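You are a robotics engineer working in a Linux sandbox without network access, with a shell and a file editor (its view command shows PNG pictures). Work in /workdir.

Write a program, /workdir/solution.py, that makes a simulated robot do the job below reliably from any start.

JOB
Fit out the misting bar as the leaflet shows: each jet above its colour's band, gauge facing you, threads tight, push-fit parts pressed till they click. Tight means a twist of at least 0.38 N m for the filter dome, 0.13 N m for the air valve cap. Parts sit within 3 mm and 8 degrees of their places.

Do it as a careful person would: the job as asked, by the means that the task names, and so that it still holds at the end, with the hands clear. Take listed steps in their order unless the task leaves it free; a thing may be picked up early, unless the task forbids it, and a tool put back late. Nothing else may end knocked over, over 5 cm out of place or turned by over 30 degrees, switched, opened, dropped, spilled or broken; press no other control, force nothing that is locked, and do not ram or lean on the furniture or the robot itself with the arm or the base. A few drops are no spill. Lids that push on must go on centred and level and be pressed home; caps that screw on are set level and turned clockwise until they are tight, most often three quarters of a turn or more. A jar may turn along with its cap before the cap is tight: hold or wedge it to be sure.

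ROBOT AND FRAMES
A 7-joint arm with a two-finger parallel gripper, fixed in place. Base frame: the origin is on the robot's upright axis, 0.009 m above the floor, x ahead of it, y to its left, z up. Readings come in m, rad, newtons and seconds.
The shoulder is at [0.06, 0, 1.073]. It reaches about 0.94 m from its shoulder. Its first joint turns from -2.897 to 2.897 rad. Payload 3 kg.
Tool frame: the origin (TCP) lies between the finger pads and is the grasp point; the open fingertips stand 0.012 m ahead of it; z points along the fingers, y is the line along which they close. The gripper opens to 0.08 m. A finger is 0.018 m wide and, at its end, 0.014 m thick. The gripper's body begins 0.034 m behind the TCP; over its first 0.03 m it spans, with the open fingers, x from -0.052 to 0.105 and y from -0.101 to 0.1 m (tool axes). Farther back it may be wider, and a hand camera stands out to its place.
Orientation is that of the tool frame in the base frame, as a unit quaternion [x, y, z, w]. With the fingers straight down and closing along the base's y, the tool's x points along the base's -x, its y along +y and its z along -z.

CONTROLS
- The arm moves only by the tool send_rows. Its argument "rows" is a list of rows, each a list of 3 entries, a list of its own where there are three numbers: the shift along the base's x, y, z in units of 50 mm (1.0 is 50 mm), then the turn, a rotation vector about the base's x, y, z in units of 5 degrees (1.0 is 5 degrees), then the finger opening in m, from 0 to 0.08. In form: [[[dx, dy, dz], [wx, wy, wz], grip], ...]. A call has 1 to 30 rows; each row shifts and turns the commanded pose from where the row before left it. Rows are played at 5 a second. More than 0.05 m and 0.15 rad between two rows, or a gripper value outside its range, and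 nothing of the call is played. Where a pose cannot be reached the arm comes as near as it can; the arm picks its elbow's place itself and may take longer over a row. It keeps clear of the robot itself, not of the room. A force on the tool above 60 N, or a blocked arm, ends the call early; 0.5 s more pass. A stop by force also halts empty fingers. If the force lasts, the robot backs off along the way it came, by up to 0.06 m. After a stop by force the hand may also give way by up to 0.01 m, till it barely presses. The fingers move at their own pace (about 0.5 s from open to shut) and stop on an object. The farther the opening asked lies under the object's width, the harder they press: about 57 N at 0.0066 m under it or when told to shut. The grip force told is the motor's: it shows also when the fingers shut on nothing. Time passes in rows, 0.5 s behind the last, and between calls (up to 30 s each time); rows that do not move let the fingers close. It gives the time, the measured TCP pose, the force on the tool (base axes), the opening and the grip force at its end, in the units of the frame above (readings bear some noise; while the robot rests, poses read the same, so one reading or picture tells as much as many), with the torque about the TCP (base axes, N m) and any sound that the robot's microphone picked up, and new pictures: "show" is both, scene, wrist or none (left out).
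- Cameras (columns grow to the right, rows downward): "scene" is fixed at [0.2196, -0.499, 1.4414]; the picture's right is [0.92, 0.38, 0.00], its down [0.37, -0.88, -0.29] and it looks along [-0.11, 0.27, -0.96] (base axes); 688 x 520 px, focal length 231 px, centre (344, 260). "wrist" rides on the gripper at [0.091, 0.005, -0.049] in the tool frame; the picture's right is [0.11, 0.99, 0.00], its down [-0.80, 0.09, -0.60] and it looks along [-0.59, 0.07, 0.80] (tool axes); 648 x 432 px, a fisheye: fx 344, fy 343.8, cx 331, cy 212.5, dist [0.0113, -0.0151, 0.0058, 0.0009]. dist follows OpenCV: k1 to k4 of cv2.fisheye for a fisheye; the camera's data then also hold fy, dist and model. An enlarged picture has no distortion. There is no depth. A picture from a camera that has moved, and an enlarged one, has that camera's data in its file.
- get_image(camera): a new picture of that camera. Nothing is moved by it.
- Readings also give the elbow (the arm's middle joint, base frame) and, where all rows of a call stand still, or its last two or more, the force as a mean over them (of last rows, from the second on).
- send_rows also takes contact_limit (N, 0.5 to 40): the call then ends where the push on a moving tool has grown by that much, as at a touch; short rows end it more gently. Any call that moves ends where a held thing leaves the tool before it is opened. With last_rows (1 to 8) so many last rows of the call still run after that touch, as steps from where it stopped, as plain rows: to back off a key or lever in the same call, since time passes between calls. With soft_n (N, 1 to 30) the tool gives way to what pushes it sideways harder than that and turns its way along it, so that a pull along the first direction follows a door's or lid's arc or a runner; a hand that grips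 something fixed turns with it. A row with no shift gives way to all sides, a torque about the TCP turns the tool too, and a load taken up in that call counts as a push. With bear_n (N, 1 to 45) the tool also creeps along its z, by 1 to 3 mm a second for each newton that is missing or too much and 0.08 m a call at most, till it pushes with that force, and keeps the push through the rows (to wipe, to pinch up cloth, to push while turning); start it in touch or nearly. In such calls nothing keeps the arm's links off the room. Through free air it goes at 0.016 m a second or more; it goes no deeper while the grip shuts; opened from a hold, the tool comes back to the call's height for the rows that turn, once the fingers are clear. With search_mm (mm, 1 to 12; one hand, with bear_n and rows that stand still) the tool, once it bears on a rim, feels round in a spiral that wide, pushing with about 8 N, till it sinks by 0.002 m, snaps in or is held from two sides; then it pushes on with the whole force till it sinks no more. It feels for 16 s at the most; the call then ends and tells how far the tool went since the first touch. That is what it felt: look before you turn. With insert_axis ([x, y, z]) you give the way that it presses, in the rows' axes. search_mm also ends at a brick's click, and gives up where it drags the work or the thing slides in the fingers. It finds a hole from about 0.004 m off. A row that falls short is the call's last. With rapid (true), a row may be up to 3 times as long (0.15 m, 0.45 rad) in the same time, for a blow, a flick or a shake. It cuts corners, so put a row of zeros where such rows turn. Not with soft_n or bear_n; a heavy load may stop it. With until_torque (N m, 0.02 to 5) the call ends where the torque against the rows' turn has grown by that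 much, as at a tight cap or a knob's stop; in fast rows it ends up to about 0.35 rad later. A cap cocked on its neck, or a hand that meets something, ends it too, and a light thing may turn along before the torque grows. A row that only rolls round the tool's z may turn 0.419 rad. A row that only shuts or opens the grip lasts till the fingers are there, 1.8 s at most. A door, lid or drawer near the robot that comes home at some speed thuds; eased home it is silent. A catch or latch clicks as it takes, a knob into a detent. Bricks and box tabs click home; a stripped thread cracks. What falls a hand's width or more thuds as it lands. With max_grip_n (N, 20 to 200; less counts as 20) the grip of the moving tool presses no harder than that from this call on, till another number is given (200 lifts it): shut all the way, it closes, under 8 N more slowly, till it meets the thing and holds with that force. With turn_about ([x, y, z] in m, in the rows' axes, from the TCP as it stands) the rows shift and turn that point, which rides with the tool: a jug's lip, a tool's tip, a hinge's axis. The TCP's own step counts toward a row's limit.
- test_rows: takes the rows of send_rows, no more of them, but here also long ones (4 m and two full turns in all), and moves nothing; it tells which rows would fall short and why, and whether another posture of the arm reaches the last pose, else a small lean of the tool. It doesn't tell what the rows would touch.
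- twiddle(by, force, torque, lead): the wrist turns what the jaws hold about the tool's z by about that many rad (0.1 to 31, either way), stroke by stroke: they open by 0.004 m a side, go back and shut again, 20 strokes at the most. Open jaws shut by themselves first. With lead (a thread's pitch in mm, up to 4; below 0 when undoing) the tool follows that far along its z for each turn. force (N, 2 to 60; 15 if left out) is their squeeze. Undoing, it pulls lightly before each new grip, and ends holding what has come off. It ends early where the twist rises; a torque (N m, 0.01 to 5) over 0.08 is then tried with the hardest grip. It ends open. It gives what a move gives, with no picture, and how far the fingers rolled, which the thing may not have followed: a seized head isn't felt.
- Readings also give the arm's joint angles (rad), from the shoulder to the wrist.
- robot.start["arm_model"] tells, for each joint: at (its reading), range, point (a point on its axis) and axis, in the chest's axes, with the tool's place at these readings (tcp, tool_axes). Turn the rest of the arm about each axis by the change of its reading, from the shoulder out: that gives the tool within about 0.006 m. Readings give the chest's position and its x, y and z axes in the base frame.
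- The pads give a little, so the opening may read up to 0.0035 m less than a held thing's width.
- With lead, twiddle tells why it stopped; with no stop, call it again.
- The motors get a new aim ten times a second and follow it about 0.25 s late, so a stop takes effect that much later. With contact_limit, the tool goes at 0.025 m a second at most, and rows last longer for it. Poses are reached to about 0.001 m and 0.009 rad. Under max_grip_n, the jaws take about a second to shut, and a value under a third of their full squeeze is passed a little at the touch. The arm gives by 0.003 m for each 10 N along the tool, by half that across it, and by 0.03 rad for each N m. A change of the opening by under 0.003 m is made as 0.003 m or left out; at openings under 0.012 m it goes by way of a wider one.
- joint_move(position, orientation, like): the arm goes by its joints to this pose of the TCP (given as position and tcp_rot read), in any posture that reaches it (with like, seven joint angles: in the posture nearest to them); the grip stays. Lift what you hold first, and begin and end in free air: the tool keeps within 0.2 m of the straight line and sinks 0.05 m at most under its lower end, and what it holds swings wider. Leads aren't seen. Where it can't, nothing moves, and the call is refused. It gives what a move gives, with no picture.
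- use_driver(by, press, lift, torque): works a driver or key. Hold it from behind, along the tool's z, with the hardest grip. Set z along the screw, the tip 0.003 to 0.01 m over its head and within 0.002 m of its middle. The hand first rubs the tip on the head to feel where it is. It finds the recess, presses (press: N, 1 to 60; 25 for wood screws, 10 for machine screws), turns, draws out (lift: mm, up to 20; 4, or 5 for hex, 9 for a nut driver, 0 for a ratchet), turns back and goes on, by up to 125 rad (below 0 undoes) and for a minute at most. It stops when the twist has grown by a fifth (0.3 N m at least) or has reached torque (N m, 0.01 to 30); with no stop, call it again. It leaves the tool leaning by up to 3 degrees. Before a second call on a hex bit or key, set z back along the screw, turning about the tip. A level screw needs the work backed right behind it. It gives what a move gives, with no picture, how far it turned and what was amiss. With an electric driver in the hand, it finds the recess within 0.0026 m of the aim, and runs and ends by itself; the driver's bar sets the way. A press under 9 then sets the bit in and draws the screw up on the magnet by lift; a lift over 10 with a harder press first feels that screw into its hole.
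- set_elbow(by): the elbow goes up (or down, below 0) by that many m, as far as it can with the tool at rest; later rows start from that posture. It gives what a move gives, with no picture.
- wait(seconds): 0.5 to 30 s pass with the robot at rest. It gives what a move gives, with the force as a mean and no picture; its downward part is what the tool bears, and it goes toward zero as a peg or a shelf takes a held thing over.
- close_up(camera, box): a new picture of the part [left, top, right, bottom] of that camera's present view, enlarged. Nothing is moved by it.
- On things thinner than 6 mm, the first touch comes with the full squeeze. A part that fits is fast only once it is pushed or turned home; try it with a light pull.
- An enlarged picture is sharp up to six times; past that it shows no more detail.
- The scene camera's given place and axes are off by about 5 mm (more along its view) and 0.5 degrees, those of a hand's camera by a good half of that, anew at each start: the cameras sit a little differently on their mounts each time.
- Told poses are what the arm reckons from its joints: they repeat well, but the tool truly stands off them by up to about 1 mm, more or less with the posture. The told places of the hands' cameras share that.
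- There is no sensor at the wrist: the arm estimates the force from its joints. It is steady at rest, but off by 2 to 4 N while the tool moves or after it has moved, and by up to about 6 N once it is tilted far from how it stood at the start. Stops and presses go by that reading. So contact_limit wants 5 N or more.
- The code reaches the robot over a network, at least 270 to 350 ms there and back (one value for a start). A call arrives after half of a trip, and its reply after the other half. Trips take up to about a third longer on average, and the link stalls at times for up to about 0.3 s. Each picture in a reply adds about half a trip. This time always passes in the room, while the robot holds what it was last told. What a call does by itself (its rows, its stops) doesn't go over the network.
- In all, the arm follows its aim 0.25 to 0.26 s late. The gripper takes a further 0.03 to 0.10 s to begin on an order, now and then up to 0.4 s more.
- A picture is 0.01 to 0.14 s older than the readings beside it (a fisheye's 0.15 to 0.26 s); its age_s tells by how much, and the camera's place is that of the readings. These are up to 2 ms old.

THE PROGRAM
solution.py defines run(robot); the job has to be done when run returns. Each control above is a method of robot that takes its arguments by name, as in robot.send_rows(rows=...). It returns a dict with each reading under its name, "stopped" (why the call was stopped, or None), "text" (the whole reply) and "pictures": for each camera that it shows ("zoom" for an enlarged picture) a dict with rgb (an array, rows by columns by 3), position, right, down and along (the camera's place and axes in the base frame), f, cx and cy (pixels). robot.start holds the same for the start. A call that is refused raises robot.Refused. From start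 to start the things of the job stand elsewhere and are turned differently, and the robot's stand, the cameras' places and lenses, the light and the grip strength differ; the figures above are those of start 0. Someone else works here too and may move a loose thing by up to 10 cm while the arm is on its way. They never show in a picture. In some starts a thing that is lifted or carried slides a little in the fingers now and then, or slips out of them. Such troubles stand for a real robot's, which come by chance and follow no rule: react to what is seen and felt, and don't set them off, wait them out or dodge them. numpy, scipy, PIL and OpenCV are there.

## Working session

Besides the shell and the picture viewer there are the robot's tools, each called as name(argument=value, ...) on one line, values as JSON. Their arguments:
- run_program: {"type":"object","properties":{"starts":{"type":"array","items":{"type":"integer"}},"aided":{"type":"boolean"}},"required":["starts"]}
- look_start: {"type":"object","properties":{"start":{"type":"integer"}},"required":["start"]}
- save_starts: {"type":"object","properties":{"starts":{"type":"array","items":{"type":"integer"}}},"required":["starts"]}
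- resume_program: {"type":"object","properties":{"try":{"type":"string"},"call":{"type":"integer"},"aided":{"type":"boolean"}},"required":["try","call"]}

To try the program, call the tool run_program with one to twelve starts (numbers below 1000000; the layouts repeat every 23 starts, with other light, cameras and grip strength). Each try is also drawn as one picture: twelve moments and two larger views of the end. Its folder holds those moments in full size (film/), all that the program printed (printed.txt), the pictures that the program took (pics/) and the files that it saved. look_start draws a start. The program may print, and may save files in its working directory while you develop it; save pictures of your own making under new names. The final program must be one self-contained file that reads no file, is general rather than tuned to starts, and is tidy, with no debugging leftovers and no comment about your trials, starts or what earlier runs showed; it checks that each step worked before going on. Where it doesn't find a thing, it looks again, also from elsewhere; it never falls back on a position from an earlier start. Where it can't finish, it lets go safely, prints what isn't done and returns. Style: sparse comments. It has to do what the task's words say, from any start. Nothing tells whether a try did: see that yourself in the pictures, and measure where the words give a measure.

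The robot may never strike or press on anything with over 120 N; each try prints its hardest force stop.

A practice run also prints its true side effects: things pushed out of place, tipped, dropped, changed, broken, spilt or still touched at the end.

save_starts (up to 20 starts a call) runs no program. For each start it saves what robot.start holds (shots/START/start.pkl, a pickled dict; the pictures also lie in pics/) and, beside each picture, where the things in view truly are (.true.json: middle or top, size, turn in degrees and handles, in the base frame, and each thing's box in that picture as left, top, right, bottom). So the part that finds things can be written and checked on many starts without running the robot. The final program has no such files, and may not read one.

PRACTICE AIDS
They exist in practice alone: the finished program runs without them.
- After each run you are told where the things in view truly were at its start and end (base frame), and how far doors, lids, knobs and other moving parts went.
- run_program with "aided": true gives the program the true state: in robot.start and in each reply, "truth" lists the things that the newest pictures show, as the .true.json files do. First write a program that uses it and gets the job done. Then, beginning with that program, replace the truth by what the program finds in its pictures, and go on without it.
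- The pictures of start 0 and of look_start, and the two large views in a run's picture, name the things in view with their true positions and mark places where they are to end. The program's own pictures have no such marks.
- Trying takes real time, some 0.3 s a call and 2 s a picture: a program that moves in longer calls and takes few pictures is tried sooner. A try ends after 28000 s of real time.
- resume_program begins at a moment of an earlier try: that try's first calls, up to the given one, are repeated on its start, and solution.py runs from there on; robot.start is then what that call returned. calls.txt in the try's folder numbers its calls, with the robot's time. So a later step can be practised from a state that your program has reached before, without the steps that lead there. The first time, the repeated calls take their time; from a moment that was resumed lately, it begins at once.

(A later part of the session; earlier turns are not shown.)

```bash
cd /workdir && cat src/g_arm.py src/i_job.py
```

```text
# ---------------------------------------------------------------- the arm

FINGERS_DOWN = np.diag([-1.0, 1.0, -1.0])


class Setback(Exception):
    """A step did not work out; it may be tried again."""


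class OutOfReach(Setback):
    """The joints could not follow."""


def hand_down(yaw, pitch=0.0):
    """Fingers down with the camera looking along yaw; a positive pitch swings the fingers that way too."""
    return turn(UP * yaw) @ turn(-EY * pitch) @ FINGERS_DOWN


class Arm:
    def __init__(self, robot):
        self.robot = robot
        start, model = robot.start, robot.start["arm_model"]
        chest = Pose(start["chest position"], np.array(start["chest axes"]).T)
        self.rest = np.array(model["at"])
        self.limits = np.array(model["range"])
        self.pivots, self.axes = chest(model["point"]), unit(np.array(model["axis"]) @ chest.R.T)
        self.rest_tool = chest * Pose(model["tcp"], np.array(model["tool_axes"]).T)
        self.shoulder = self.pivots[0]
        self.clicked, self.stuck, self.slipped_at = False, False, None
        self.note(start)
        self.aim, self.opening = self.tool, min(self.width, 0.08)
        self.mount = np.zeros(6)
        self.lens = robot.get_image(camera="wrist")["pictures"]["wrist"]
        self.eye = self.tool.inv() * View(self.lens).told

    def note(self, reply):
        self.tool = Pose(reply["position"], Rotation.from_quat(reply["tcp_rot"]).as_matrix())
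        self.joints = np.array(reply["joint angles"])
        self.force = np.array(reply["ft_force"])
        self.width, self.squeeze = reply["gripper_width"], reply["grip_force"]
        self.clicked |= any(sound in str(reply.get("heard")) for sound in ("snap", "click"))
        return reply

    def bearing(self, point):
        return azimuth(point - self.shoulder)

    def split(self, pose):
        """A tool pose's roll from the arm's own direction, and its tilt as a rotation vector in the arm's axes."""
        R = turn(-UP * self.bearing(pose.p)) @ pose.R
        tilt = swing(-UP, R[:, 2])
        middle = -self.limits[6].mean()
        return wrap(azimuth(-(tilt.T @ R)[:, 0]) - middle) + middle, rotvec(tilt)

    def between(self, a, b):
        """Poses from a to b, turning the way round that the wrist allows."""
        (roll_a, tilt_a), (roll_b, tilt_b) = self.split(a), self.split(b)
        sweep = abs(roll_b - roll_a) + norm(tilt_b - tilt_a) + abs(wrap(self.bearing(b.p) - self.bearing(a.p)))
        count = int(max(norm(b.p - a.p) / 0.03, sweep / 0.14)) + 1
        poses = []
        for u in np.arange(1, count + 1) / count:
            p = a.p + u * (b.p - a.p)
            poses.append(Pose(p, turn(UP * self.bearing(p)) @ turn(tilt_a + u * (tilt_b - tilt_a))
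                              @ hand_down(roll_a + u * (roll_b - roll_a))))
        return poses

    def forward(self, q):
        link, pivots, axes = Pose(), [], []
        for pivot, axis, change in zip(self.pivots, self.axes, q - self.rest):
            pivots.append(link(pivot))
            axes.append(link.R @ axis)
            R = turn(axis * change)
            link = link * Pose(pivot - R @ pivot, R)
        return link * self.rest_tool, np.array(pivots), np.array(axes)

    def solve(self, pose):
        """Joint angles for a tool pose with the elbow up and some room to every limit, or None."""
        wrist, shoulder = self.rest_tool.local(self.pivots[5]), pose.local(self.shoulder)
        links = np.linalg.norm(np.diff(self.pivots[[1, 3, 5]], axis=0), axis=1)
        if np.hypot(norm(shoulder[:2]) - norm(wrist[:2]), shoulder[2] - wrist[2]) > links.sum() - 3 * MM:
            return None
        q = np.array([self.bearing(pose.p), 0.6, 0, 1.7, 0, 0.85, -self.split(pose)[0]])
        low, high = self.limits[:, 0] + 0.1, self.limits[:, 1] - 0.1
        low[3], high[3] = 0.55, 2.8
        weight = np.array([1, 1, 0.35, 1, 0.7, 1, 1])
        for _ in range(30):
            q = np.clip(q, low, high)
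            tool, pivots, axes = self.forward(q)
            error = np.concatenate([pose.p - tool.p, 0.3 * rotvec(pose.R @ tool.R.T)])
            if norm(error) < 0.5 * MM:
                return q
            J = np.vstack([np.cross(axes, tool.p - pivots).T, 0.3 * axes.T])
            free = weight
            for _ in range(2):
                step = free ** 2 * (J.T @ np.linalg.solve(J * free ** 2 @ J.T + 1e-5 * np.eye(6), error))
                free = np.where((q + step < low) & (q <= low) | (q + step > high) & (q >= high), 0, free)
            q = q + step * min(1, 0.5 / np.abs(step).max())
        return None

    def waypoints(self, poses, stride):
        points = [self.aim]
        for pose in poses:
            last = points[-1]
            shift, swivel = pose.p - last.p, rotvec(pose.R @ last.R.T)
            count = int(max(norm(shift) / stride, norm(swivel) / 0.14) * 0.999) + 1
            points += [Pose(last.p + u * shift, turn(u * swivel) @ last.R) for u in np.arange(1, count + 1) / count]
        return points[1:]

    def move(self, *poses, stride=0.035, settle=1, **options):
        """Goes through the poses; returns why it was stopped on the way, or None."""
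        ahead = self.waypoints(poses + poses[-1:] * settle, stride)
        while ahead:
            leg = ahead[:30]
            rows = [[((b.p - a.p) / 0.05).tolist(), (np.degrees(rotvec(b.R @ a.R.T)) / 5).tolist(), self.opening]
                    for a, b in zip([self.aim] + leg, leg)]
            stopped = self.note(self.robot.send_rows(rows=rows, **options))["stopped"]
            if ahead[30:] and norm(self.tool.p - leg[-1].p) > 0.02:
                stopped = stopped or "short"
            self.aim = self.tool if stopped else leg[-1]
            if not stopped:
                ahead = ahead[30:]
            elif "left the tool" in stopped:  # the next look at the fingers tells whether it is really gone
                self.slipped_at = self.tool.p
                reached = np.argmin([norm(pose.p - self.tool.p) + 0.1 * norm(pose.R - self.tool.R) for pose in leg])
                ahead = self.waypoints(ahead[reached + 1:], stride)
            else:
                return stopped
        return None

    def go(self, *poses, stride=0.035):
        """Moves through free air."""
        far = norm(poses[-1].p - self.tool.p) > 8 * MM
        stopped = self.move(*poses, stride=stride, settle=2)
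        miss, twist = self.tool.p - self.aim.p, rotvec(self.tool.R @ self.aim.R.T)
        if far:
            share = 1.0 if norm(miss) > MM else 0.4
            self.aim = Pose(self.aim.p + share * miss, turn(twist * (1.0 if norm(twist) > 0.012 else 0.4)) @ self.aim.R)
        if stopped or norm(miss) > 0.015 or norm(twist) > 0.1:
            self.aim, self.stuck = self.tool, True
            raise Setback(stopped) if stopped not in (None, "short") else OutOfReach("the arm does not get there")

    def raise_elbow(self):
        """The elbow drifts sideways and down as the hand turns; this brings it back up."""
        _, pivots, _ = self.forward(self.joints)
        if abs((pivots[3] - self.shoulder) @ unit(np.cross(pivots[5] - self.shoulder, UP))) > 0.1:
            self.note(self.robot.set_elbow(by=0.3))

    def joint_move(self, pose, joints):
        self.note(self.robot.joint_move(position=pose.p.tolist(), like=joints.tolist(),
                                        orientation=Rotation.from_matrix(pose.R).as_quat().tolist()))
        self.aim, self.stuck = self.tool, False

    def unwind(self):
        """Brings the joints back to their usual posture for the tool's present pose."""
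        joints, self.stuck = self.solve(self.tool), False
        if joints is not None and np.abs(joints - self.joints).max() > 0.8:
            self.joint_move(self.tool, joints)

    def grip(self, opening, force=200):
        self.opening = float(np.clip(opening, 0, 0.08))
        self.move(self.aim, max_grip_n=force)
        return self.width

    def mean_squeeze(self):
        return np.mean([self.note(self.robot.wait(seconds=0.5))["grip_force"] for _ in range(3)])

    def twiddle(self, **how):
        stopped = self.note(self.robot.twiddle(**how))["stopped"]
        self.aim, self.opening = self.tool, min(self.width, 0.08)
        return stopped

    def camera(self, tool=None):
        """The hand camera as it would stand with the tool at that pose."""
        view = View(self.lens, tool or self.tool, opening=self.width)
        view.told = view.tool * self.eye
        view.remount(self.mount)
        return view

    def aimed_at(self, point, R, distance, ahead=0.0):
        """The tool pose that has the point in the middle of the picture, or that angle further from the fingers."""
        eye = self.camera(Pose(R=R)).cam
        return Pose(point - eye.p - distance * turn(R[:, 1] * ahead) @ eye.axis, R)

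    def overview(self):
        return View(self.robot.get_image(camera="scene")["pictures"]["scene"])

    def picture(self):
        return View(self.robot.get_image(camera="wrist")["pictures"]["wrist"], self.tool, self.mount, self.width)

    def close_up(self, point, radius):
        view = self.camera()
        half = np.clip(np.arctan(radius / norm(point - view.cam.p)) * view.f[0], 50, view.size[1] / 2)
        middle = np.clip(view.project(point), half, view.size - half)
        box = [int(round(x)) for x in (*(middle - half), *(middle + half))]
        return View(self.robot.close_up(camera="wrist", box=box)["pictures"]["zoom"], self.tool, self.mount, self.width)


# ---------------------------------------------------------------- the job

TILES = [(x, -0.17) for x in (0.42, 0.18, -0.06, -0.3)] + [(x, 0.03) for x in (-0.3, -0.06, 0.18, 0.42)]
ATTEMPTS = 12
TIGHT = {"cap": 0.35, "dome": 0.8}
HARDEST_PRESS = 53
SEATED = 2.5 * MM


class Job:
    def __init__(self, robot):
        self.arm = Arm(robot)
        self.troubles = (Setback, robot.Refused)
        self.bench = self.held = self.hold = self.span = None
        self.slots = []

    # ---- getting about

    def planner(self, *but):
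        return Planner(self.arm, self.bench, self.bench.solids(*but))

    def travel(self, goal, opening=None):
        """Goes up, across and down, just high enough to pass over everything."""
        arm, relief = self.arm, self.planner().relief
        path = [arm.aim] + arm.between(arm.aim, goal)
        points = hand_points(round(max(arm.width, 0) / MM))
        if self.held:
            points = np.concatenate([points, self.hold(self.held.shape.points)])
        elif opening is not None:
            points = np.concatenate([points, hand_points(round(opening / MM))])
        level = max(pose.p[2] + relief.lift(pose(points), WIDE) for pose in path) + 0.018
        path = [pose.shifted(UP * max(level - pose.p[2], 0)) for pose in path]
        if opening is not None:
            if level > arm.aim.p[2] + 0.012:
                arm.go(path[0])
            arm.opening = opening
        stride = 0.035 if not self.held else 0.008 if self.held.kind == "ring" else 0.018
        try:
            arm.go(path[0], *path, path[-1], goal, stride=stride)
        except OutOfReach:
            self.swing_over(goal, points)
            arm.go(goal, stride=stride)
        if goal.axis[2] < -0.9 and not self.held:
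            arm.raise_elbow()

    def swing_over(self, goal, points):
        """When a joint has run to its end: works the hand up, and takes it over the goal in the arm's usual posture."""
        arm, relief, height = self.arm, self.planner().relief, max(self.bench.level + 0.26, goal.p[2])
        for _ in range(12):
            if arm.tool.p[2] < height - 0.02:
                arm.move(Pose([*arm.tool.p[:2], height], arm.tool.R), stride=0.02)
                arm.aim = arm.tool
        above = Pose([*goal.p[:2], height], goal.R)
        joints = arm.solve(above)
        sweep = [] if joints is None else map(arm.forward, np.linspace(arm.joints, joints, 30))
        if max((max(relief.lift(tool(points), WIDE), relief.arm_lift(*links)) for tool, *links in sweep), default=0) > -0.03:
            raise Setback("the arm does not get there")
        arm.joint_move(above, joints)

    def withdraw(self):
        """Takes the hand up and back, clear of everything."""
        bearing = self.arm.bearing(self.bench.bar.p)
        place = self.arm.shoulder * [1, 1, 0] + heading(bearing) * 0.48 + UP * (self.bench.level + 0.33)
        self.travel(Pose(place, hand_down(bearing)))

    def viewpoint(self, point, distance, roll, pitch):
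        arm, planner = self.arm, self.planner()
        tools = (arm.aimed_at(point, hand_down(arm.bearing(point) + roll, pitch), distance, 0.1)
                 for pitch in np.arange(pitch, 0.8, 0.1))
        return next((tool for tool in tools if planner.relief.hand_lift(tool, 0.08, WIDE) < -0.02 and planner.reaches(tool)), None)

    def look_at(self, point, distance, radius, roll=0.0, pitch=-0.5):
        tool = self.viewpoint(point, distance, roll, pitch)
        if not tool:
            return []
        self.travel(tool, 0.08)
        return [self.arm.close_up(point, radius)]

    def share_seen(self, part, tool):
        return Match(self.arm.camera(tool), part.shape, part.pose, MM, self.bench.around(part, part.pose.p)).share

    # ---- finding things

    def spot(self):
        """Brings the hand over the bar, and returns roughly where that is."""
        arm = self.arm
        best = max(spot_bar(arm.overview()), spot_bar(arm.picture()), key=lambda b: b[0])
        for roll in (0.8, -0.8):
            if best[0] < 0.22:
                arm.go(*arm.between(arm.aim, Pose(arm.aim.p, hand_down(arm.bearing(arm.aim.p) + roll))))
                best = max(best, spot_bar(arm.picture()), key=lambda b: b[0])
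        if best[1] is None:
            raise Setback("the misting bar is not in sight")
        goal = arm.aimed_at(best[1]([0.06, 0, 0.03]), hand_down(azimuth(best[1].R[:, 1]), -0.1), 0.36, 0.15)
        arm.go(*arm.between(arm.aim, goal))
        return spot_bar(arm.picture())[1] or best[1]

    def find_bar(self):
        """Measures the bar from several sides, which also tells how the camera sits on the hand."""
        arm = self.arm
        arm.grip(0)
        notch = arm.close_up(arm.tool(UP * 3 * MM), 0.018)
        arm.opening = 0.08
        rough = self.spot()
        sightings = [s for x in (-0.03, 0.16) for s in sight_ports(arm.close_up(rough([x, 0, 0.05]), 0.14), rough, 1.0, 0.026)]
        if len(sightings) < 4:
            raise Setback("the ports of the misting bar are not in sight")
        bar, scale, arm.mount, _ = solve_bar(sightings, rough)
        views = []
        for x, yaw, pitch, ahead in ((0.03, 0, -0.15, 0), (0.1, 1.3, 0, 0), (0.1, -1.3, 0, 0), (0.16, 0, 0.5, 0.35)):
            point = bar([x, 0, PORT_TOP * MM])
            tool = arm.aimed_at(point, hand_down(azimuth(bar.R[:, 1]) + yaw, pitch), 0.195, ahead)
            tool.p[2] = max(tool.p[2], bar.p[2] + 0.15)
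            if arm.solve(tool) is not None:
                arm.go(*arm.between(arm.aim, tool))
< truncated lines 312-448 >
...arm.aim.shifted(UP * 0.045), stride=0.012)
        self.inspect(part)
        return True

    def make_room(self, part):
        """Frees a part that can't be gripped, by moving a neighbour or by sliding it."""
        self.inspect(part)
        if self.planner(part).ease(part) < np.inf:
            return
        near = [p for p in self.bench.parts if p.pose and p is not part and not p.fitted and p.kind != "ring"]
        for other in sorted(near, key=lambda p: norm(p.pose.p - part.pose.p))[:3]:
            if self.planner(part, other).ease(part) < np.inf and self.planner(other).ease(other) < np.inf:
                return self.move_away(other, 0.25 * unit((other.pose.p - part.pose.p) * [1, 1, 0]))
        if not self.drag(part):
            part.cornered = True
            raise Setback(f"there is no room to grip the {part.name}")

    def move_away(self, part, away=0):
        slot, later = self.future(part)
        self.set_down(self.take(part, lambda planner: planner.detour(part, slot, later, away)))

    def check_hold(self):
        """Looks how the part sits in the fingers."""
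        arm, part = self.arm, self.held
        pose, found = arm.tool * self.hold, None
        if arm.width > self.span / 4:
            found = self.bench.in_fingers(arm.close_up(pose(part.shape.middle), part.shape.reach + 0.01), part, pose, arm.squeeze < 5)
        if found:
            self.hold = arm.tool.inv() * found
        elif arm.width > self.span / 4 and arm.squeeze > 5:
            raise Setback(f"the {part.name} sits askew in the fingers")
        else:
            self.write_off()
            raise Setback(f"the {part.name} has slipped out of the fingers")

    def write_off(self):
        arm = self.arm
        self.held.last, self.held = arm.tool.p if arm.slipped_at is None else arm.slipped_at, None

    def let_go(self):
        arm = self.arm
        arm.grip(arm.width + 0.01)
        if self.held:
            self.held.pose, self.held = arm.tool * self.hold, None
        arm.go(arm.aim.shifted(UP * 0.045), stride=0.012)

    def set_down(self, rest, look=True):
        arm, part = self.arm, self.held
        tool = rest * self.hold.inv()
        self.travel(tool.shifted(UP * 0.02))
        if look:
            self.check_hold()
        arm.move(tool, stride=0.003, contact_limit=7)
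        self.let_go()
        part.pose = rest

    def sight_mouth(self, slot):
        """How far the mouth lies off its expected place, as the hand's camera has it now."""
        arm, (shape, pose) = self.arm, slot.host
        view = arm.close_up(slot.mouth - UP * 5 * MM, shape.radius + 0.012)
        others = [(s, p) for s, p in self.bench.solids() if norm(p.p - slot.mouth) < 0.1 and s is not shape]
        others.append((self.held.shape, arm.tool * self.hold))
        found = fit([view], shape, pose, [1.2 * MM, 1.2 * MM, 0.5 * MM, 1e-4, 1e-4, 1e-4], others, (3 * MM,) + FINE)
        return found.p - pose.p

    def insert(self, slot):
        """Carries the held part to its place and lowers it in."""
        arm, planner, tries = self.arm, self.planner(), 0
        above = UP * (slot.depth + 0.007 + (50 * self.bench.mm if slot.kind == "dome" else 0))
        for _ in range(8):
            seat = planner.seating(slot, self.hold, arm.width)
            if not seat or tries == 3:
                break
            hover = seat.shifted(above) * self.hold.inv()
            if norm(rotvec(hover.R @ arm.tool.R.T)) < 0.4 and norm((hover.p - arm.tool.p)[:2]) < 0.02:
                arm.go(arm.aim.shifted(UP * max(hover.p[2] - arm.aim.p[2], 0)), hover, stride=0.01)
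            else:
                self.travel(hover)
            self.check_hold()
            if angle((arm.tool * self.hold).axis, UP) > 0.12:
                continue
            tries += 1
            home = seat.shifted(self.sight_mouth(slot)) * self.hold.inv()
            short = self.stop_short(slot, home, planner)
            rests_at = {"thread": slot.depth - 1.2 * MM * (1 + (slot.kind == "cap")), "click": max(3 * MM, short + MM),
                        "loose": short + 1.5 * MM}[HANDLING[slot.kind].fixing]
            arm.go(home.shifted(above - UP * 3 * MM))
            self.lower(home.shifted(UP * short), home.p[2] + rests_at)
            if arm.tool.p[2] < home.p[2] + rests_at + MM:
                return
        raise Setback(f"the {slot.name} does not go into its place")

    def stop_short(self, slot, home, planner):
        if HANDLING[slot.kind].fixing == "loose":
            return max(planner.relief.hand_lift(home, self.arm.width + 2 * MM, SNUG) + 0.5 * MM, 0)
        return 3 * MM if slot.kind == "gauge" else 0

    def lower(self, lowest, height):
        """Lowers the held part; if the tool stops above that height, rubs the part round on the rim till it sinks."""
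        arm, twist = self.arm, 0.22 * (self.held.kind == "cartridge")
        arm.move(lowest, stride=0.003, contact_limit=8)
        caught = np.inf
        while height < arm.tool.p[2] < caught - 1.2 * MM:
            caught = arm.tool.p[2]
            pressed = Pose([*lowest.p[:2], caught - 2.5 * MM], lowest.R)
            for k in range(24):
                rubbed = pressed.turned(turn(UP * twist * np.sin(0.7 * k)), (pressed * self.hold).p)
                arm.move(rubbed.shifted(heading(k * np.pi / 3) * (1.7 + 0.1 * k) * MM))
                if arm.tool.p[2] < caught - 1.3 * MM:
                    lowest = Pose([*arm.tool.p[:2], lowest.p[2]], rubbed.R)
                    break
            arm.move(Pose([*lowest.p[:2], arm.tool.p[2]], lowest.R))
            arm.move(lowest, stride=0.003, contact_limit=10)

    def press_home(self):
        """Presses the held part down, harder step by step, till it clicks."""
        arm = self.arm
        way = -UP - 0.18 * heading(arm.bearing(arm.tool.p))  # a loaded arm gives outward as well as upward
        lowest = arm.tool.p[2] - 6 * MM
        for _ in range(20):
            if arm.clicked or norm(arm.force) > HARDEST_PRESS or arm.tool.p[2] < lowest:
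                break
            firm = {"max_grip_n": 200} if self.held.kind == "jet" and norm(arm.force) > 20 else {}
            if arm.move(arm.aim.shifted(way * (5 if norm(arm.force) < 38 else 2) * MM), stride=0.0025, **firm):
                break
        arm.move(arm.tool, stride=0.005)
        return arm.clicked

    def settle_ring(self, ring, slot):
        """Centres a ring that hangs on the rim of the neck between the fingers, and slides it down with their tips."""
        arm, planner, width = self.arm, self.planner(ring), 2 * ring.shape.radius
        tools = [Pose(slot.seat.p + UP * 13 * MM, hand_down(arm.bearing(slot.mouth) + k * np.pi / 12)) for k in range(-6, 7)]
        tools = [tool for tool in tools if planner.relief.hand_lift(tool, 0.08, ROOMY) < 0 and planner.reaches(tool)]
        if not tools:
            raise Setback("there is no room to centre the ring")
        off = ring.pose.p - slot.seat.p + 0.01 * ring.pose.axis
        for side in (np.cross(off, UP), off):
            tool = max(tools, key=lambda tool: abs(tool.R[:, 1] @ side))
            self.travel(tool.shifted(UP * 0.04), 0.08)
            self.descend(tool, 0.08)
            for spare in (8, 4.5, 1):
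                arm.grip(width + spare * MM)
            if side is off and ring.pose.axis[2] < 0.99:  # it is wedged askew, so one pad eases its low side up
                inward = tool.shifted(-unit(ring.pose.axis * [1, 1, 0]) * 3.5 * MM)
                for pose in (inward, inward.shifted(UP * 7 * MM), tool.shifted(UP * 7 * MM)):
                    arm.move(pose, stride=0.002)
            self.let_go()
        arm.grip(46 * self.bench.mm)
        arm.move(tool.shifted(UP * ring.shape.height), stride=0.004, contact_limit=6)
        self.let_go()

    def screw(self, part, slot):
        arm = self.arm
        grip, bearing = part.pose.p + UP * (HANDLING[part.kind].grip * self.bench.mm + PAD_NOTCH[2]), arm.bearing(slot.mouth)
        leans = (Pose(grip, hand_down(bearing, pitch)) for pitch in np.arange(0, 0.2, 0.01))
        tool = next((tool for tool in leans if arm.solve(tool.shifted(heading(bearing) * 4 * MM)) is not None), None)
        if not tool:
            raise Setback(f"the {part.name} is too far off to be turned")
        width = 2 * part.shape.radius
        self.travel(tool.shifted(UP * 0.05), width + 0.014)
        self.close_on(part, tool, width + 0.014, width, HANDLING[part.kind].force)
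        stopped = arm.twiddle(by=20, force=35, lead=2.5, torque=TIGHT[part.kind])
        self.let_go()
        return "torque" in (stopped or "")

    def advance(self, part, slot):
        """Takes the part one step toward its place."""
        arm, fixing = self.arm, HANDLING[part.kind].fixing
        if not part.pose:
            self.seek(part, slot)
        fast = fixing == "loose"
        if fixing == "thread" and slot.rise(part.pose) < np.inf:
            if part.efforts and slot.rise(part.pose) > 2 * SEATED:  # the thread has not taken
                part.setbacks += 3
                return self.move_away(part)
            fast = self.screw(part, slot)
            part.efforts += 1
        elif fixing == "loose" and slot.rise(part.pose) < SEATED:
            part.fitted = True
            return
        elif part.kind == "ring" and norm(part.pose.p - slot.mouth) < 0.011 and part.efforts < 4:
            part.efforts += 1
            self.settle_ring(part, slot)
        elif self.planner(part).ease(part) == np.inf:
            return self.make_room(part)
        else:
            rest = self.take(part, lambda planner: planner.next_move(part, slot))
            if rest:
                return self.set_down(rest)
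            arm.clicked = False
            self.insert(slot)
            facing = part.kind != "gauge" or angle((arm.tool * self.hold).R[:, 1], slot.seat.R[:, 1]) < 0.06
            if fixing == "click" and facing:
                fast = self.press_home()
                if not fast:
                    self.check_hold()
                    if norm(((arm.tool * self.hold).p - slot.mouth)[:2]) > 7 * MM:
                        raise Setback(f"the {part.name} has missed its place")
            self.let_go()
        self.sight(part, slot)
        if fast and part.kind == "gauge":
            self.bench.find_dial(self.look_at(part.pose(GAUGE_CENTRE * MM), 0.22, 0.05, pitch=0.1), part)
            fast = angle(part.pose.R[:, 1], slot.seat.R[:, 1]) < np.radians(6)
        part.fitted = fast and slot.rise(part.pose) < SEATED

    def recover(self):
        """Gets the hand free and empty again after a setback."""
        arm = self.arm
        if self.held and arm.width < self.span / 4:
            self.write_off()
        part = self.held
        arm.move(arm.tool, stride=0.005)
        if not part:
            arm.grip(arm.width + 0.01 * (arm.squeeze > 0.5))
        if arm.tool.p[2] < self.bench.level + 0.22 and arm.move(arm.aim.shifted(UP * 0.032), stride=0.005, contact_limit=20):
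            arm.move(arm.tool, stride=0.005)
            return self.let_go()
        if arm.stuck:
            self.withdraw()
            arm.unwind()
        if part:
            self.set_down(self.planner().way_out(part, self.hold), look=False)

    def future(self, part):
        """The part's slot, and a planner for the time when the slots before that are filled."""
        index = max(i for i, slot in enumerate(self.slots) if slot.name == part.name)
        earlier = self.slots[:index]
        gone = [p for p in self.bench.parts if p.name != part.name and any(slot.name == p.name for slot in earlier)]
        seated = [(self.bench.shapes[slot.kind], slot.seat.shifted(UP * 5 * MM)) for slot in earlier]
        return self.slots[index], Planner(self.arm, self.bench, self.bench.solids(part, *gone) + seated)

    def move_out(self, turn_of):
        """Moves out the parts that would be boxed in by the time of their turn."""
        for part in self.bench.parts:
            for _ in range(5):
                if part.fitted or not part.pose or part.name == turn_of.name or part.pose is part.safe_at:
                    break
                slot, later = self.future(part)
                then = np.inf if part.cornered else later.ease(part)
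                if then < 1.2:
                    part.safe_at = part.pose
                elif self.planner(part).ease(part) < then - 0.4:
                    self.attempt(lambda: self.move_away(part))
                elif then < np.inf or part.cornered:
                    break
                elif self.planner(part).drag(part):
                    self.attempt(lambda: self.drag(part))
                else:
                    part.cornered = True
                if not part.pose and not self.held:
                    self.attempt(lambda: self.seek(part, slot))

    def attempt(self, step):
        """Tells whether the step went through; if it didn't, the hand is got free and empty."""
        for count, action in enumerate([step] + [self.recover] * 3):
            try:
                action()
                return count == 0
            except self.troubles as trouble:
                print(trouble)
        return False

    def fill(self, slot):
        def effort(part):
            return part.setbacks + (min(self.planner(part).ease(part), 4) + norm(part.pose.p - slot.seat.p) if part.pose else 5)

        self.move_out(slot)
        spare = [part for part in self.bench.parts if part.name == slot.name and not part.fitted]
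        part = spare[0]
        for _ in range(2 * ATTEMPTS):
            place = part.pose.p if part.pose else part.last
            if spare[1:] and (place is None or norm((place - slot.mouth)[:2]) > 0.02 or part.setbacks > 3):
                part = min(spare, key=effort)
            if part.setbacks > ATTEMPTS or self.held:
                break
            if not self.attempt(lambda: self.advance(part, slot)):
                part.setbacks += 1
                if part.setbacks % 3 == 0 and not self.held:
                    self.attempt(lambda: self.bench.review(self.tour()))
            if part.fitted:
                return True
        return False

    def do(self):
        """Fills the slots in their order; returns the names of those that are left."""
        for tries_left in (2, 1, 0):
            try:
                self.find_bar()
                self.survey()
                break
            except self.troubles as trouble:
                print(trouble)
                if not tries_left:
                    return ["every part"]
        left = list(self.slots)
        while left and self.fill(left[0]):
            left.pop(0)
        if self.held:
            self.attempt(self.recover)
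        self.attempt(self.withdraw)
        return [slot.name for slot in left]


def run(robot):
    left = Job(robot).do()
    print("Not fitted: " + ", ".join(left) if left else "The misting bar is fitted out.")
```

```bash
cd /workdir && sed -n 112,256p src/i_job.py
```

```text
            tool = arm.aimed_at(point, hand_down(azimuth(bar.R[:, 1]) + yaw, pitch), 0.195, ahead)
            tool.p[2] = max(tool.p[2], bar.p[2] + 0.15)
            if arm.solve(tool) is not None:
                arm.go(*arm.between(arm.aim, tool))
                views.append(arm.close_up(point, 0.06))
                sightings += sight_ports(views[-1], bar, scale, 0.02)
                bar, scale, arm.mount, _ = solve_bar(sightings, rough)
        notch.remount(arm.mount)
        bar, scale, arm.mount, misses = solve_bar(sightings + sight_notch(notch), rough)
        if (misses < MM).sum() < 8 or not views:
            raise Setback("the misting bar could not be measured")
        self.bench = Bench(bar, scale, views)
        self.slots = self.bench.slots()

    def tour(self, roll=0.0):
        return [view for x, y in TILES for view in self.look_at(self.bench.bar([x, y, 0]), 0.42, 0.2, roll)]

    def survey(self):
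        bench, views = self.bench, self.tour()
        bench.map_top(views)
        bench.search(views)
        if not all(part.pose for part in bench.parts):
            bench.search(self.tour(0.8))
        bench.map_holders(views)

    def seek(self, part, slot):
        """Looks for a part that is not where it was: there first, then all over the bench."""
        bench = self.bench
        if part.last is not None and norm((part.last - slot.mouth)[:2]) < 0.04:
            for view in self.look_at(slot.seat(part.shape.middle), 0.22, part.shape.reach + 0.016, pitch=0):
                part.pose = bench.in_mouth(view, part, slot.seat)
        for roll in 0.04 * part.setbacks + np.array([0, -0.9, 0.9]):
            if part.last is not None and not part.pose:
                bench.search(self.look_at(np.array([*part.last[:2], bench.level]), 0.33, 0.15, roll))
            if not part.pose:
                bench.review(self.tour(roll))
        if not part.pose:
            part.setbacks += 3
            bench.refuted.clear()
            raise Setback(f"the {part.name} is not to be found")

    def sight(self, part, slot=None, view=None):
        """A close look at a part that should be about where it was left, or in that slot."""
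        bench, pose = self.bench, part.pose
        seat = slot and Pose(slot.seat.p, swing(pose.axis, UP) @ pose.R)
        part.last = (seat or pose)(part.shape.middle)
        view = view or self.arm.close_up(part.last, part.shape.reach + 0.016)
        part.pose = (seat and bench.in_mouth(view, part, seat)) or bench.confirm(view, part, pose)
        if not part.pose:
            bench.refuted.append((part.kind, part.last))
            raise Setback(f"the {part.name} is not where it was expected")
        if part.kind == "gauge":
            bench.find_dial([view], part)

    def inspect(self, part):
        """Goes to where the part shows well, and takes a close look."""
        middle, first = part.pose(part.shape.middle), 0.3 * (part.setbacks % 3 - 1)
        tools = [tool for roll in (0, 0.9, -0.9, 2.2, 3.1) if (tool := self.viewpoint(middle, 0.24, first + roll, -0.1))]
        if tools:
            self.travel(max(tools, key=lambda tool: min(self.share_seen(part, tool), 0.8)), 0.08)
            self.sight(part)

    # ---- handling

    def take(self, part, choose):
        """Grips the part as choose(planner) says, and returns the rest of what that says."""
        arm, looked = self.arm, False
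        for _ in range(4):
            plan = choose(self.planner(part))
            if not plan:
                self.inspect(part)
                raise Setback(f"there is no room to grip the {part.name}")
            grasp, rest = plan
            hover = grasp.tool.shifted(UP * (0.03 + 0.6 * part.shape.reach))
            if looked and norm(rotvec(hover.R @ arm.tool.R.T)) < 0.35 and norm(hover.p - arm.tool.p) < 0.025:
                break
            if looked or self.share_seen(part, hover) > 0.45:
                part.shunned.append(grasp.tool)
                self.travel(hover, max(grasp.opening, 0.045))
                part.shunned.pop()
                if self.share_seen(part, hover) > 0.45:
                    self.sight(part)
            else:
                self.inspect(part)
            looked = True
        part.shunned.append(grasp.tool)
        self.close_on(part, grasp.tool, grasp.opening, grasp.width, grasp.force)
        part.shunned.clear()
        self.held, self.hold, self.span = part, grasp.hold, arm.width
        part.pose, part.handled, part.cornered, part.efforts, arm.slipped_at = None, True, False, 0, None
        if arm.move(arm.aim.shifted(UP * 0.024), stride=0.003 if part.kind == "ring" else 0.005, contact_limit=40):
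            raise Setback(f"the {part.name} does not come up")
        if part.kind == "ring" or arm.slipped_at is not None:
            self.check_hold()
        return rest

    def close_on(self, part, tool, opening, width, force):
        arm = self.arm
        self.descend(tool, opening)
        if part.kind == "ring" and width > part.shape.radius:
            return self.pinch_lightly(2 * part.shape.radius)
        if not 0.3 * width < arm.grip(0, force) < width + 0.008:
            raise Setback(f"the fingers did not get the {part.name}")

    def descend(self, tool, opening):
        arm = self.arm
        arm.opening = opening
        arm.go(tool.shifted(UP * max(arm.aim.p[2] - tool.p[2] - 0.012, 0.01)))
        if arm.move(tool, stride=0.005, contact_limit=9) and arm.tool.p[2] > tool.p[2] + 2 * MM:
            raise Setback("the fingers met something on their way down")

    def pinch_lightly(self, width):
        """A ring squeezed with more than a touch buckles and springs out. The jaws go by whole millimetres,
        so the hand turns between tries till it finds a diameter that suits them."""
        arm, tool, aim = self.arm, self.arm.aim, round(width / MM)
        for k in range(40):
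            arm.grip(width + 5 * MM)
            arm.move(tool * Pose(R=turn(UP * 0.22 * np.sin(0.45 * (k // 2)))))
            arm.grip(aim * MM)
            squeeze = arm.mean_squeeze() if 0.25 < arm.squeeze < 2 else arm.squeeze
            if 0.55 - 0.006 * k < squeeze < 1 + 0.02 * k:
                return
            aim += 1 if squeeze > 1 else -1
        raise Setback("the fingers did not get the ring")

    def drag(self, part):
        """Slides a low part out of a corner with the fingertips on top of it; tells whether that was possible."""
        arm = self.arm
        self.inspect(part)
        plan = self.planner(part).drag(part)
        if not plan:
            return False
        tool, shift = plan
        self.travel(tool.shifted(UP * 0.03), 0)
        arm.move(tool.shifted(-UP * 5 * MM), stride=0.002, contact_limit=6)
        for _ in range(5):
            if arm.force[2] < 7:
                arm.move(arm.aim.shifted(-UP * 2 * MM))
        arm.move(arm.aim.shifted(shift), stride=0.003, contact_limit=20)
        part.pose = part.pose.shifted((arm.tool.p - tool.p) * [1, 1, 0])
        arm.go(arm.aim.shifted(UP * 0.045), stride=0.012)
        self.inspect(part)
        return True

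    def make_room(self, part):
```

```bash
cd /workdir && cat src/h_plan.py
```

```text
# ---------------------------------------------------------------- planning

SNUG, ROOMY, WIDE = 2, 6, 14
MOST_LEAN = np.radians(54)
FULL_REACH = 0.94
RODS = ("riser", "cartridge")
FINGER_PLAY = {SNUG: 3.5 * MM, ROOMY: 8 * MM, WIDE: 8 * MM}
NUDGES = [turn(v) for v in np.random.default_rng(0).uniform(-1, 1, (20, 3)) * (0.07, 0.07, 0.13)]


@lru_cache(maxsize=256)
def hand_points(opening, first_box=0):
    """Points on the hand (opening in mm), with a margin round all but the fingers."""
    points = []
    for i, (low, high) in list(enumerate(hand_boxes(opening * MM)))[first_box:]:
        margin, step = (0, 3.5 * MM) if i < 6 else (3 * MM, 8 * MM) if i < 12 else (3 * MM, 14 * MM)
        low, high = low - margin, high + margin
        grid = np.stack(np.meshgrid(*[np.linspace(a, b, int((b - a) / step) + 2) for a, b in zip(low, high)]), -1)
        points.append(grid[(np.isclose(grid, low) | np.isclose(grid, high)).any(-1)])
    return np.concatenate(points)


class Relief:
    """The heights of things over the bench, in cells of a millimetre, widened by each of the margins."""
    CORNER, SIZE = np.array([-0.65, -0.5, 0]), (1000, 1400)
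    BALL = unit(np.random.default_rng(0).normal(size=(400, 3)))

    def __init__(self, bench, solids):
        self.frame = bench.bar * Pose(self.CORNER)
        heights = np.zeros(self.SIZE, np.float32)
        for frame, (low, high) in bench.slabs():
            corners = [low, [high[0], low[1], 0], high, [low[0], high[1], 0]]
            cv2.fillConvexPoly(heights, np.int32(self.cells(frame(corners))[::-1]).T.copy(), high[2])
        points = np.concatenate([pose(shape.skin) for shape, pose in solids] + [bench.leaflet_face(2 * MM)])
        np.maximum.at(heights, self.cells(points), np.float32(points[:, 2] - bench.level))
        self.maps = {0: heights}
        for margin in range(1, WIDE + 1):
            heights = cv2.dilate(heights, cv2.getStructuringElement((cv2.MORPH_CROSS, cv2.MORPH_RECT)[margin % 2], (3, 3)))
            if margin in (SNUG, ROOMY, WIDE):
                self.maps[margin] = heights

    def cells(self, points):
        x, y, _ = np.round(self.frame.local(points) / MM).astype(int).T
        return np.clip(y, 0, self.SIZE[0] - 1), np.clip(x, 0, self.SIZE[1] - 1)

    def lift(self, points, margin):
        """How far the points must rise to be clear; below 0, the room left under them."""
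        return float((self.maps[margin][self.cells(points)] + self.frame.p[2] - points[:, 2]).max())

    def hand_lift(self, tool, opening, margin, tips=True):
        return self.lift(tool(hand_points(round(opening / MM), 0 if tips else 2)), margin)

    def arm_lift(self, pivots, axes):
        wrist, elbow = pivots[5], pivots[3]
        middles = [wrist + side * axes[5] + share * (elbow - wrist) for side in (-0.005, 0.04, 0.08) for share in (0, 0.25, 0.5)]
        return self.lift(np.concatenate([middle + 0.056 * self.BALL for middle in middles]), ROOMY)


# A way to grip: the hand's rotation, the height on the part in mm, whether the part can be fitted from that hold,
# and by what share of the jaws' spare travel the hand stands aside, so that one finger sweeps the part in.
Way = namedtuple("Way", "cost R height proper aside", defaults=[0])
Grasp = namedtuple("Grasp", "cost tool hold opening width force")


class Planner:
    """Chooses how to take a part and how to set it down, among the given solids."""

    def __init__(self, arm, bench, solids):
        self.arm, self.bench, self.relief = arm, bench, Relief(bench, solids)

    def reaches(self, tool):
        q = self.arm.solve(tool)
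        return q is not None and self.relief.arm_lift(*self.arm.forward(q)[1:]) < 0

    def comes_down_to(self, tool):
        return self.reaches(tool) and self.arm.solve(tool.shifted(UP * 0.1)) is not None

    def strain(self, tool):
        """Prefers the fingers upright or leaning outward, with the camera on the arm's side."""
        roll, tilt = self.arm.split(tool)
        return 0.12 * abs(roll) + 0.6 * abs(tilt[0]) + max(tilt[1], -0.3 * tilt[1])

    def ways(self, part, pose):
        axis, pitches = pose.axis, np.radians([0, -8, 8, -16, 16, -24, 24, -31, 31, -35, -40, -45, 45])
        length = part.shape.height / self.bench.mm
        height = 0.3 * length if axis[2] < -0.7 else HANDLING[part.kind].grip
        if abs(axis[2]) > 0.7:
            lean = swing(UP * np.sign(axis[2]), axis)
            count = 4 if part.kind == "gauge" else 24
            first = azimuth(pose.R[:, 0] if part.kind == "gauge" else self.bench.bar.R[:, 0])
            ways = [Way(abs(pitch), lean @ hand_down(first + k * 2 * np.pi / count, pitch), height, True)
                    for k in range(count) for pitch in pitches]
            return ways + [way._replace(cost=-0.5, proper=False) for way in ways if part.kind == "ring" and way.cost == 0]
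        makeshift = {"dome": [], "cartridge": [0.5], "riser": [0.5, 0.3, 0.7, 0.9]}.get(part.kind, [height / length])
        ways = []
        for k, pitch, roll in product(range(24), pitches, (0, -0.15, 0.15, -0.33, 0.33, -0.5, 0.5)):
            yaw, square = k * np.pi / 12, k % 12 == 0
            R = turn((axis if square else heading(azimuth(axis) + yaw)) * roll) @ hand_down(azimuth(axis) + yaw, pitch)
            if square and (roll == 0 or part.kind != "gauge"):
                ways.append(Way(2.5 * abs(roll), R, height, True))
                ways += [Way(0.5 + 2.5 * abs(roll), R, share * length, False) for share in makeshift]
            elif abs(roll) < 0.2:
                cost = 0.5 + abs(np.sin(2 * yaw)) + (part.kind != "jet") * abs(np.sin(yaw)) + 4 * abs(roll)
                ways += [Way(cost + 0.2 * i, R, share * length, False) for i, share in enumerate(makeshift)]
        return ways

    def grasp(self, part, pose, way, margins):
        """The grasp made that way, shifted a little if that makes room for it, or None."""
        handling, mm, (cost, R, height, proper, aside) = HANDLING[part.kind], self.bench.mm, way
        by_faces = part.kind == "gauge" and abs(R[:, 1] @ pose.R[:, 1]) > 0.7
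        by_wall = part.kind == "ring" and not proper
        grip, lying = pose(UP * (height + 8 * by_faces) * mm), abs(pose.axis[2]) <= 0.7
        clearance = (-0.8 if by_wall else 0.2 if part.kind == "jet" else 1.2) * MM
        if self.relief.hand_lift(Pose(grip + R[:, 1] * 0.02 * aside, R), 2 * part.shape.radius, margins[-1]) > 0.03:
            return None
        stretches = (6.5 * MM, 0) if norm(grip - self.arm.shoulder) > FULL_REACH - 0.02 else (0,)
        shifts = [EY * RING_WALL * mm, -EY * RING_WALL * mm] if by_wall else [0 * EX, 5.5 * MM * EX, -5.5 * MM * EX]
        for margin, stretch, shift in product(margins, stretches, shifts):
            tool = Pose(grip - heading(self.arm.bearing(grip)) * stretch - R @ (shift + UP * PAD_NOTCH[2]), R)
            x, y, z = tool.local(pose(part.shape.points)).T
            y = y[(np.abs(x) < 0.011) & (z < 0.011) & (np.abs(y) < (0.012 if by_wall else 1))]
            width = np.ptp(y)
            opening = min(width + 2 * FINGER_PLAY[margin], 0.08)
            sweep = aside * (0.08 - opening) / 2
            opening += 2 * abs(sweep)
            if not proper:
                tool = tool.shifted(R[:, 1] * (y.min() + width / 2 + sweep))
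            stroke = np.linspace(opening, width + 0.01 * (part.kind == "ring"), 4 if aside else 2)
            lift = max(max(self.relief.hand_lift(tool, w, margin) for w in stroke) + clearance, 0)
            tool = tool.shifted(UP * lift)
            hold, pinched = (tool.inv() * pose).shifted(EY * sweep), tool.local(grip) + EY * sweep
            x, y, z = pinched - UP * PAD_NOTCH[2]
            points = hold(part.shape.points)
            in_palm = any(((points > low - 2 * MM) & (points < high + 2 * MM)).all(1).any() for low, high in hand_boxes(0)[6:11])
            down = unit(-R[2] * [1, 0, 1])
            shallow = lying * max(6 * MM + pinched @ down - np.abs(down) @ FINGERTIP, 0)
            if (abs(x) > 6 * MM or z > (9 if by_wall else handling.leeway) * MM or width > 0.072 or in_palm
                    or (proper and shallow > MM)):
                continue
            failures = sum(norm(old.p - tool.p) < 0.01 and norm(old.R - R) < 0.3 for old in part.shunned)
            cost += 30 * lift + 100 * abs(shift[0]) + 300 * shallow + (margin == SNUG) + failures
            if proper or part.kind in RODS:  # the jaws square and centre it as they shut
                hold = hold.turned(swing(hold.axis, hold.axis * [1, 0, 1]), pinched).shifted(-EY * y)
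                width = min(width, 2 * part.shape.radius)
            return Grasp(cost, tool, hold, opening, width, handling.force if proper else 20)
        return None

    def grasps(self, part, pose, margins=(ROOMY, SNUG), toll=lambda way: 0):
        """The grasps that the arm can make, the best first; toll adds to their cost."""
        middle = pose(part.shape.middle)
        ways = self.ways(part, pose)
        if part.cornered and abs(pose(part.shape.points)[:, 2].min() - self.bench.support(middle)) < 5 * MM and part.kind != "ring":
            ways += [Way(way.cost + abs(aside), way.R, way.height, False, aside) for way in ways for aside in (-1, -0.5, 0.5, 1)]
        ways = [way._replace(cost=cost) for way in ways if (cost := way.cost + toll(way)) < np.inf]
        if part.cornered and pose is part.pose:
            ways += [way._replace(cost=way.cost + 0.5, R=nudge @ way.R) for way in ways if not way.aside for nudge in NUDGES]
        queue = [(way.cost + self.strain(Pose(middle, way.R)), i, way) for i, way in enumerate(ways)]
        heapify(queue)
        while queue:
            cost, i, choice = heappop(queue)
            if isinstance(choice, Grasp):
                if self.comes_down_to(choice.tool):
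                    yield choice
            elif grasp := self.grasp(part, pose, choice._replace(cost=cost), margins):
                heappush(queue, (grasp.cost, i, grasp))

    def ease(self, part):
        return next((grasp.cost for grasp in self.grasps(part, part.pose)), np.inf)

    def seating(self, slot, hold, width):
        """The best turn of the held part on its seat, as its pose there, or None."""
        def cost(yaw, margin):
            off_face = 0.3 * abs(yaw) + 5 * (yaw != 0)
            return self.strain(seats[yaw] * hold.inv()) + 0.5 * (margin == SNUG) + off_face * (slot.kind == "gauge")

        seats = {yaw: Pose(slot.seat.p, turn(UP * yaw) @ slot.seat.R) for yaw in np.arange(-12, 12) * np.pi / 12}
        drop = {"float": slot.depth / 2, "ring": slot.depth}.get(slot.kind, 0)
        for yaw, margin in sorted(product(seats, (ROOMY, SNUG)), key=lambda way: cost(*way)):
            tool = seats[yaw] * hold.inv()
            hover = tool.shifted(UP * 0.05 + heading(self.arm.bearing(tool.p)) * 0.004)
            if (self.relief.hand_lift(tool, min(width + 0.012, 0.08), margin, tips=False) < drop
                    and self.reaches(tool) and self.reaches(hover)):
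                return seats[yaw]
        return None

    def direct(self, part, pose, slot, margins=(ROOMY, SNUG)):
        """A grasp with which the part can go straight onto its seat, or None."""
        def toll(way):
            lean = angle(-way.R[:, 2], pose.axis) if way.proper or part.kind == "ring" else np.inf
            return lean if lean < MOST_LEAN else np.inf

        def turn_left(grasp):
            seat = self.seating(slot, grasp.hold, grasp.width)
            return round(angle(seat.R[:, 1], slot.seat.R[:, 1]), 1) if seat else np.inf

        grasps, failed = self.grasps(part, pose, margins, toll), []
        if part.kind == "gauge" and pose.axis[2] > 0.7:
            grasps = sorted(islice(grasps, 16), key=turn_left)
        for grasp in grasps:
            if all(angle(grasp.hold.axis, axis) > 0.05 for axis in failed):
                if self.seating(slot, grasp.hold, grasp.width):
                    return grasp
                failed.append(grasp.hold.axis)
        return None

    def free_spots(self, part, near):
        """Bare places on the bench, the roomy and near ones first."""
        bench, relief = self.bench, self.relief
        room = cv2.distanceTransform(np.uint8(relief.maps[SNUG] < MM), cv2.DIST_L2, 5) * MM
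        spots = bench.bar([[x, y, 0] for x in np.arange(-0.36, 0.48, 0.015) for y in np.arange(bench.front + 0.06, 0, 0.015)])
        room = room[relief.cells(spots)]
        cost = (np.linalg.norm(spots - near, axis=1) - 6 * np.minimum(room, part.shape.reach + 0.04)
                + 2 * np.maximum(np.abs(np.linalg.norm((spots - self.arm.shoulder)[:, :2], axis=1) - 0.6) - 0.08, 0))
        chosen = []
        for i in np.argsort(cost):
            if room[i] > part.shape.reach + 0.008 and all(norm(spots[i] - spot) > 0.04 for spot in chosen):
                chosen.append(spots[i])
        return chosen[:16]

    def rests(self, part, tool, hold, width, away=0):
        """Poses in which the part, held like that, can be let go on the bench. One that is upside down is tipped over."""
        pose = tool * hold
        axis = pose.axis
        flip = axis[2] < -0.7 and tool.axis[2] > -0.8
        pitch, fall = (-0.07 if part.kind == "cap" else -0.4, 0.03) if flip else (LYING_PITCH.get(part.kind, 0), 0)
        if part.kind == "ring" or (abs(axis[2]) > 0.7 and not flip and part.kind not in ("riser", "jet", "gauge")):
            axes = [UP * np.sign(axis[2])]
        else:
            sides = [azimuth(axis)] if abs(axis[2]) <= 0.7 else [azimuth(tool.R[:, 0]) + half for half in (0, np.pi)]
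            axes = [unit(heading(side) + UP * pitch) for side in sides]
        turns = [swing(axis, new) @ pose.R for new in axes]
        if abs(axes[0][2]) < 0.7 and part.kind != "gauge":  # a lying part may be rolled till the fingers are level
            turns = [min((R @ turn(UP * roll) for roll in np.arange(-10, 11) * 0.06),
                         key=lambda R: abs((R @ hold.R.T)[2, 1]) + 0.2 * (R @ hold.R.T)[2, 2]) for R in turns]
        turns = [turn(UP * k * np.pi / 6) @ R for R in turns for k in range(12)]
        turns = [R for R in turns if part.kind != "gauge" or abs(R[2, 1]) > 0.9]
        for spot in self.free_spots(part, pose.p + away):
            rests = [Pose(spot - (R @ part.shape.middle) * [1, 1, 0] - UP * (part.shape.points @ R[2]).min(), R) for R in turns]
            for rest in sorted(rests, key=lambda rest: self.strain(rest * hold.inv())):
                lift = self.relief.hand_lift(rest * hold.inv(), min(width + 0.012, 0.08), ROOMY) - 2 * MM
                if lift < fall:
                    yield rest.shifted(UP * max(lift, 0))

    def way_out(self, part, hold):
        """Where to be rid of the held part: as it would rest if that can be done, else just as it hangs."""
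        arm = self.arm
        pose = arm.tool * hold
        for rest in islice(self.rests(part, arm.tool, hold, arm.width), 60):
            if self.comes_down_to(rest * hold.inv()):
                return rest
        points = np.concatenate([hand_points(round(max(arm.width, 0) / MM) + 10), hold(part.shape.points)])
        tools = [Pose(spot, hand_down(arm.bearing(spot))) for spot in self.free_spots(part, pose.p)]
        return min((tool.shifted(UP * self.relief.lift(tool(points), ROOMY)) for tool in tools), key=lambda tool: round(tool.p[2], 3)) * hold

    def detour(self, part, slot, later=None, away=0):
        """A grasp, and a pose to set the part down in, if possible one from which it is easy to fit; or None."""
        later, flip, fallback = later or self, part.pose.axis[2] < -0.7, None
        grasps = self.grasps(part, part.pose, toll=lambda way: 4 * (flip and way.R[2, 2] <= -0.8))
        for grasp, margin in ((grasp, margin) for grasp in islice(grasps, 5) for margin in (WIDE, SNUG)):
            for rest in islice(self.rests(part, grasp.tool, grasp.hold, grasp.width, away), 80):
                if self.comes_down_to(rest * grasp.hold.inv()):
                    askew = (rest.turned(turn(UP * yaw), rest(part.shape.middle)) for yaw in (-0.2, 0.2, 0))
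                    if flip or all(later.direct(part, pose, slot, (margin,)) for pose in askew):
                        return grasp, rest
                    fallback = fallback or (grasp, rest)
        return fallback

    def drag(self, part):
        """For a part that can't be gripped: the shut fingertips' pose on top of it and a shift to more room, or None."""
        relief, pose = self.relief, part.pose
        points, middle = pose(part.shape.points), pose(part.shape.middle)
        if points[:, 2].max() > self.bench.level + 0.036:
            return None
        floor = self.bench.support(middle)
        room = cv2.distanceTransform(np.uint8(relief.maps[SNUG] < floor - self.bench.level + 4 * MM), cv2.DIST_L2, 5) * MM

        def snags(shift):
            return np.sum(relief.maps[0][relief.cells(points + shift)] + self.bench.level > points[:, 2] + 2 * MM)

        def gain(shift):
            before, after = np.minimum(room[relief.cells(np.array([middle, middle + shift]))], 0.045)
            rolling = norm(np.cross(shift, pose.axis)) * (abs(pose.axis[2]) < 0.7 and part.kind != "gauge")
            return after - before - 0.1 * norm(shift) - 2 * max(rolling - 0.01, 0)

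        shifts = [heading(k * np.pi / 12) * length for k in range(24) for length in (0.008, 0.013, 0.02, 0.03, 0.045)]
        top = np.array([*middle[:2], points[:, 2].max()])
        tools = []
        for k, (pitch, roll) in product(range(24), [(0, 0)] + [t for a in (0.15, -0.15, 0.3, -0.3) for t in ((a, 0), (0, a))]):
            R = hand_down(k * np.pi / 12, pitch) @ turn(EX * roll)
            tips = product([7 * np.sign(pitch)] if pitch else (0, 4, -4, 7, -7), [11 * np.sign(roll)] if roll else (0, 7, -7))
            tools += [Pose(top - R @ [x, y, 12] * MM, R) for x, y in tips]
        tools.sort(key=lambda tool: self.strain(tool) + 100 * norm((tool.p - top)[:2]) + 5 * norm(tool.axis[:2]))
        tools = list(islice((tool for tool in tools if relief.hand_lift(tool, 0, SNUG) < -2 * MM and self.reaches(tool)), 60))
        for shift in sorted(shifts, key=gain, reverse=True):
            if (gain(shift) > 2 * MM and self.bench.support(middle + shift + unit(shift) * 4 * MM) == floor
                    and max(snags(shift * u) for u in (0.25, 0.5, 0.75, 1)) <= snags(0) + 2):
                for tool in tools:
                    if all(relief.hand_lift(tool.shifted(shift * u), 0, SNUG) < -2 * MM for u in (0.3, 0.6, 1)):
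                        return tool, shift
        return None

    def next_move(self, part, slot):
        grasp = self.direct(part, part.pose, slot)
        return (grasp, None) if grasp else self.detour(part, slot)
```

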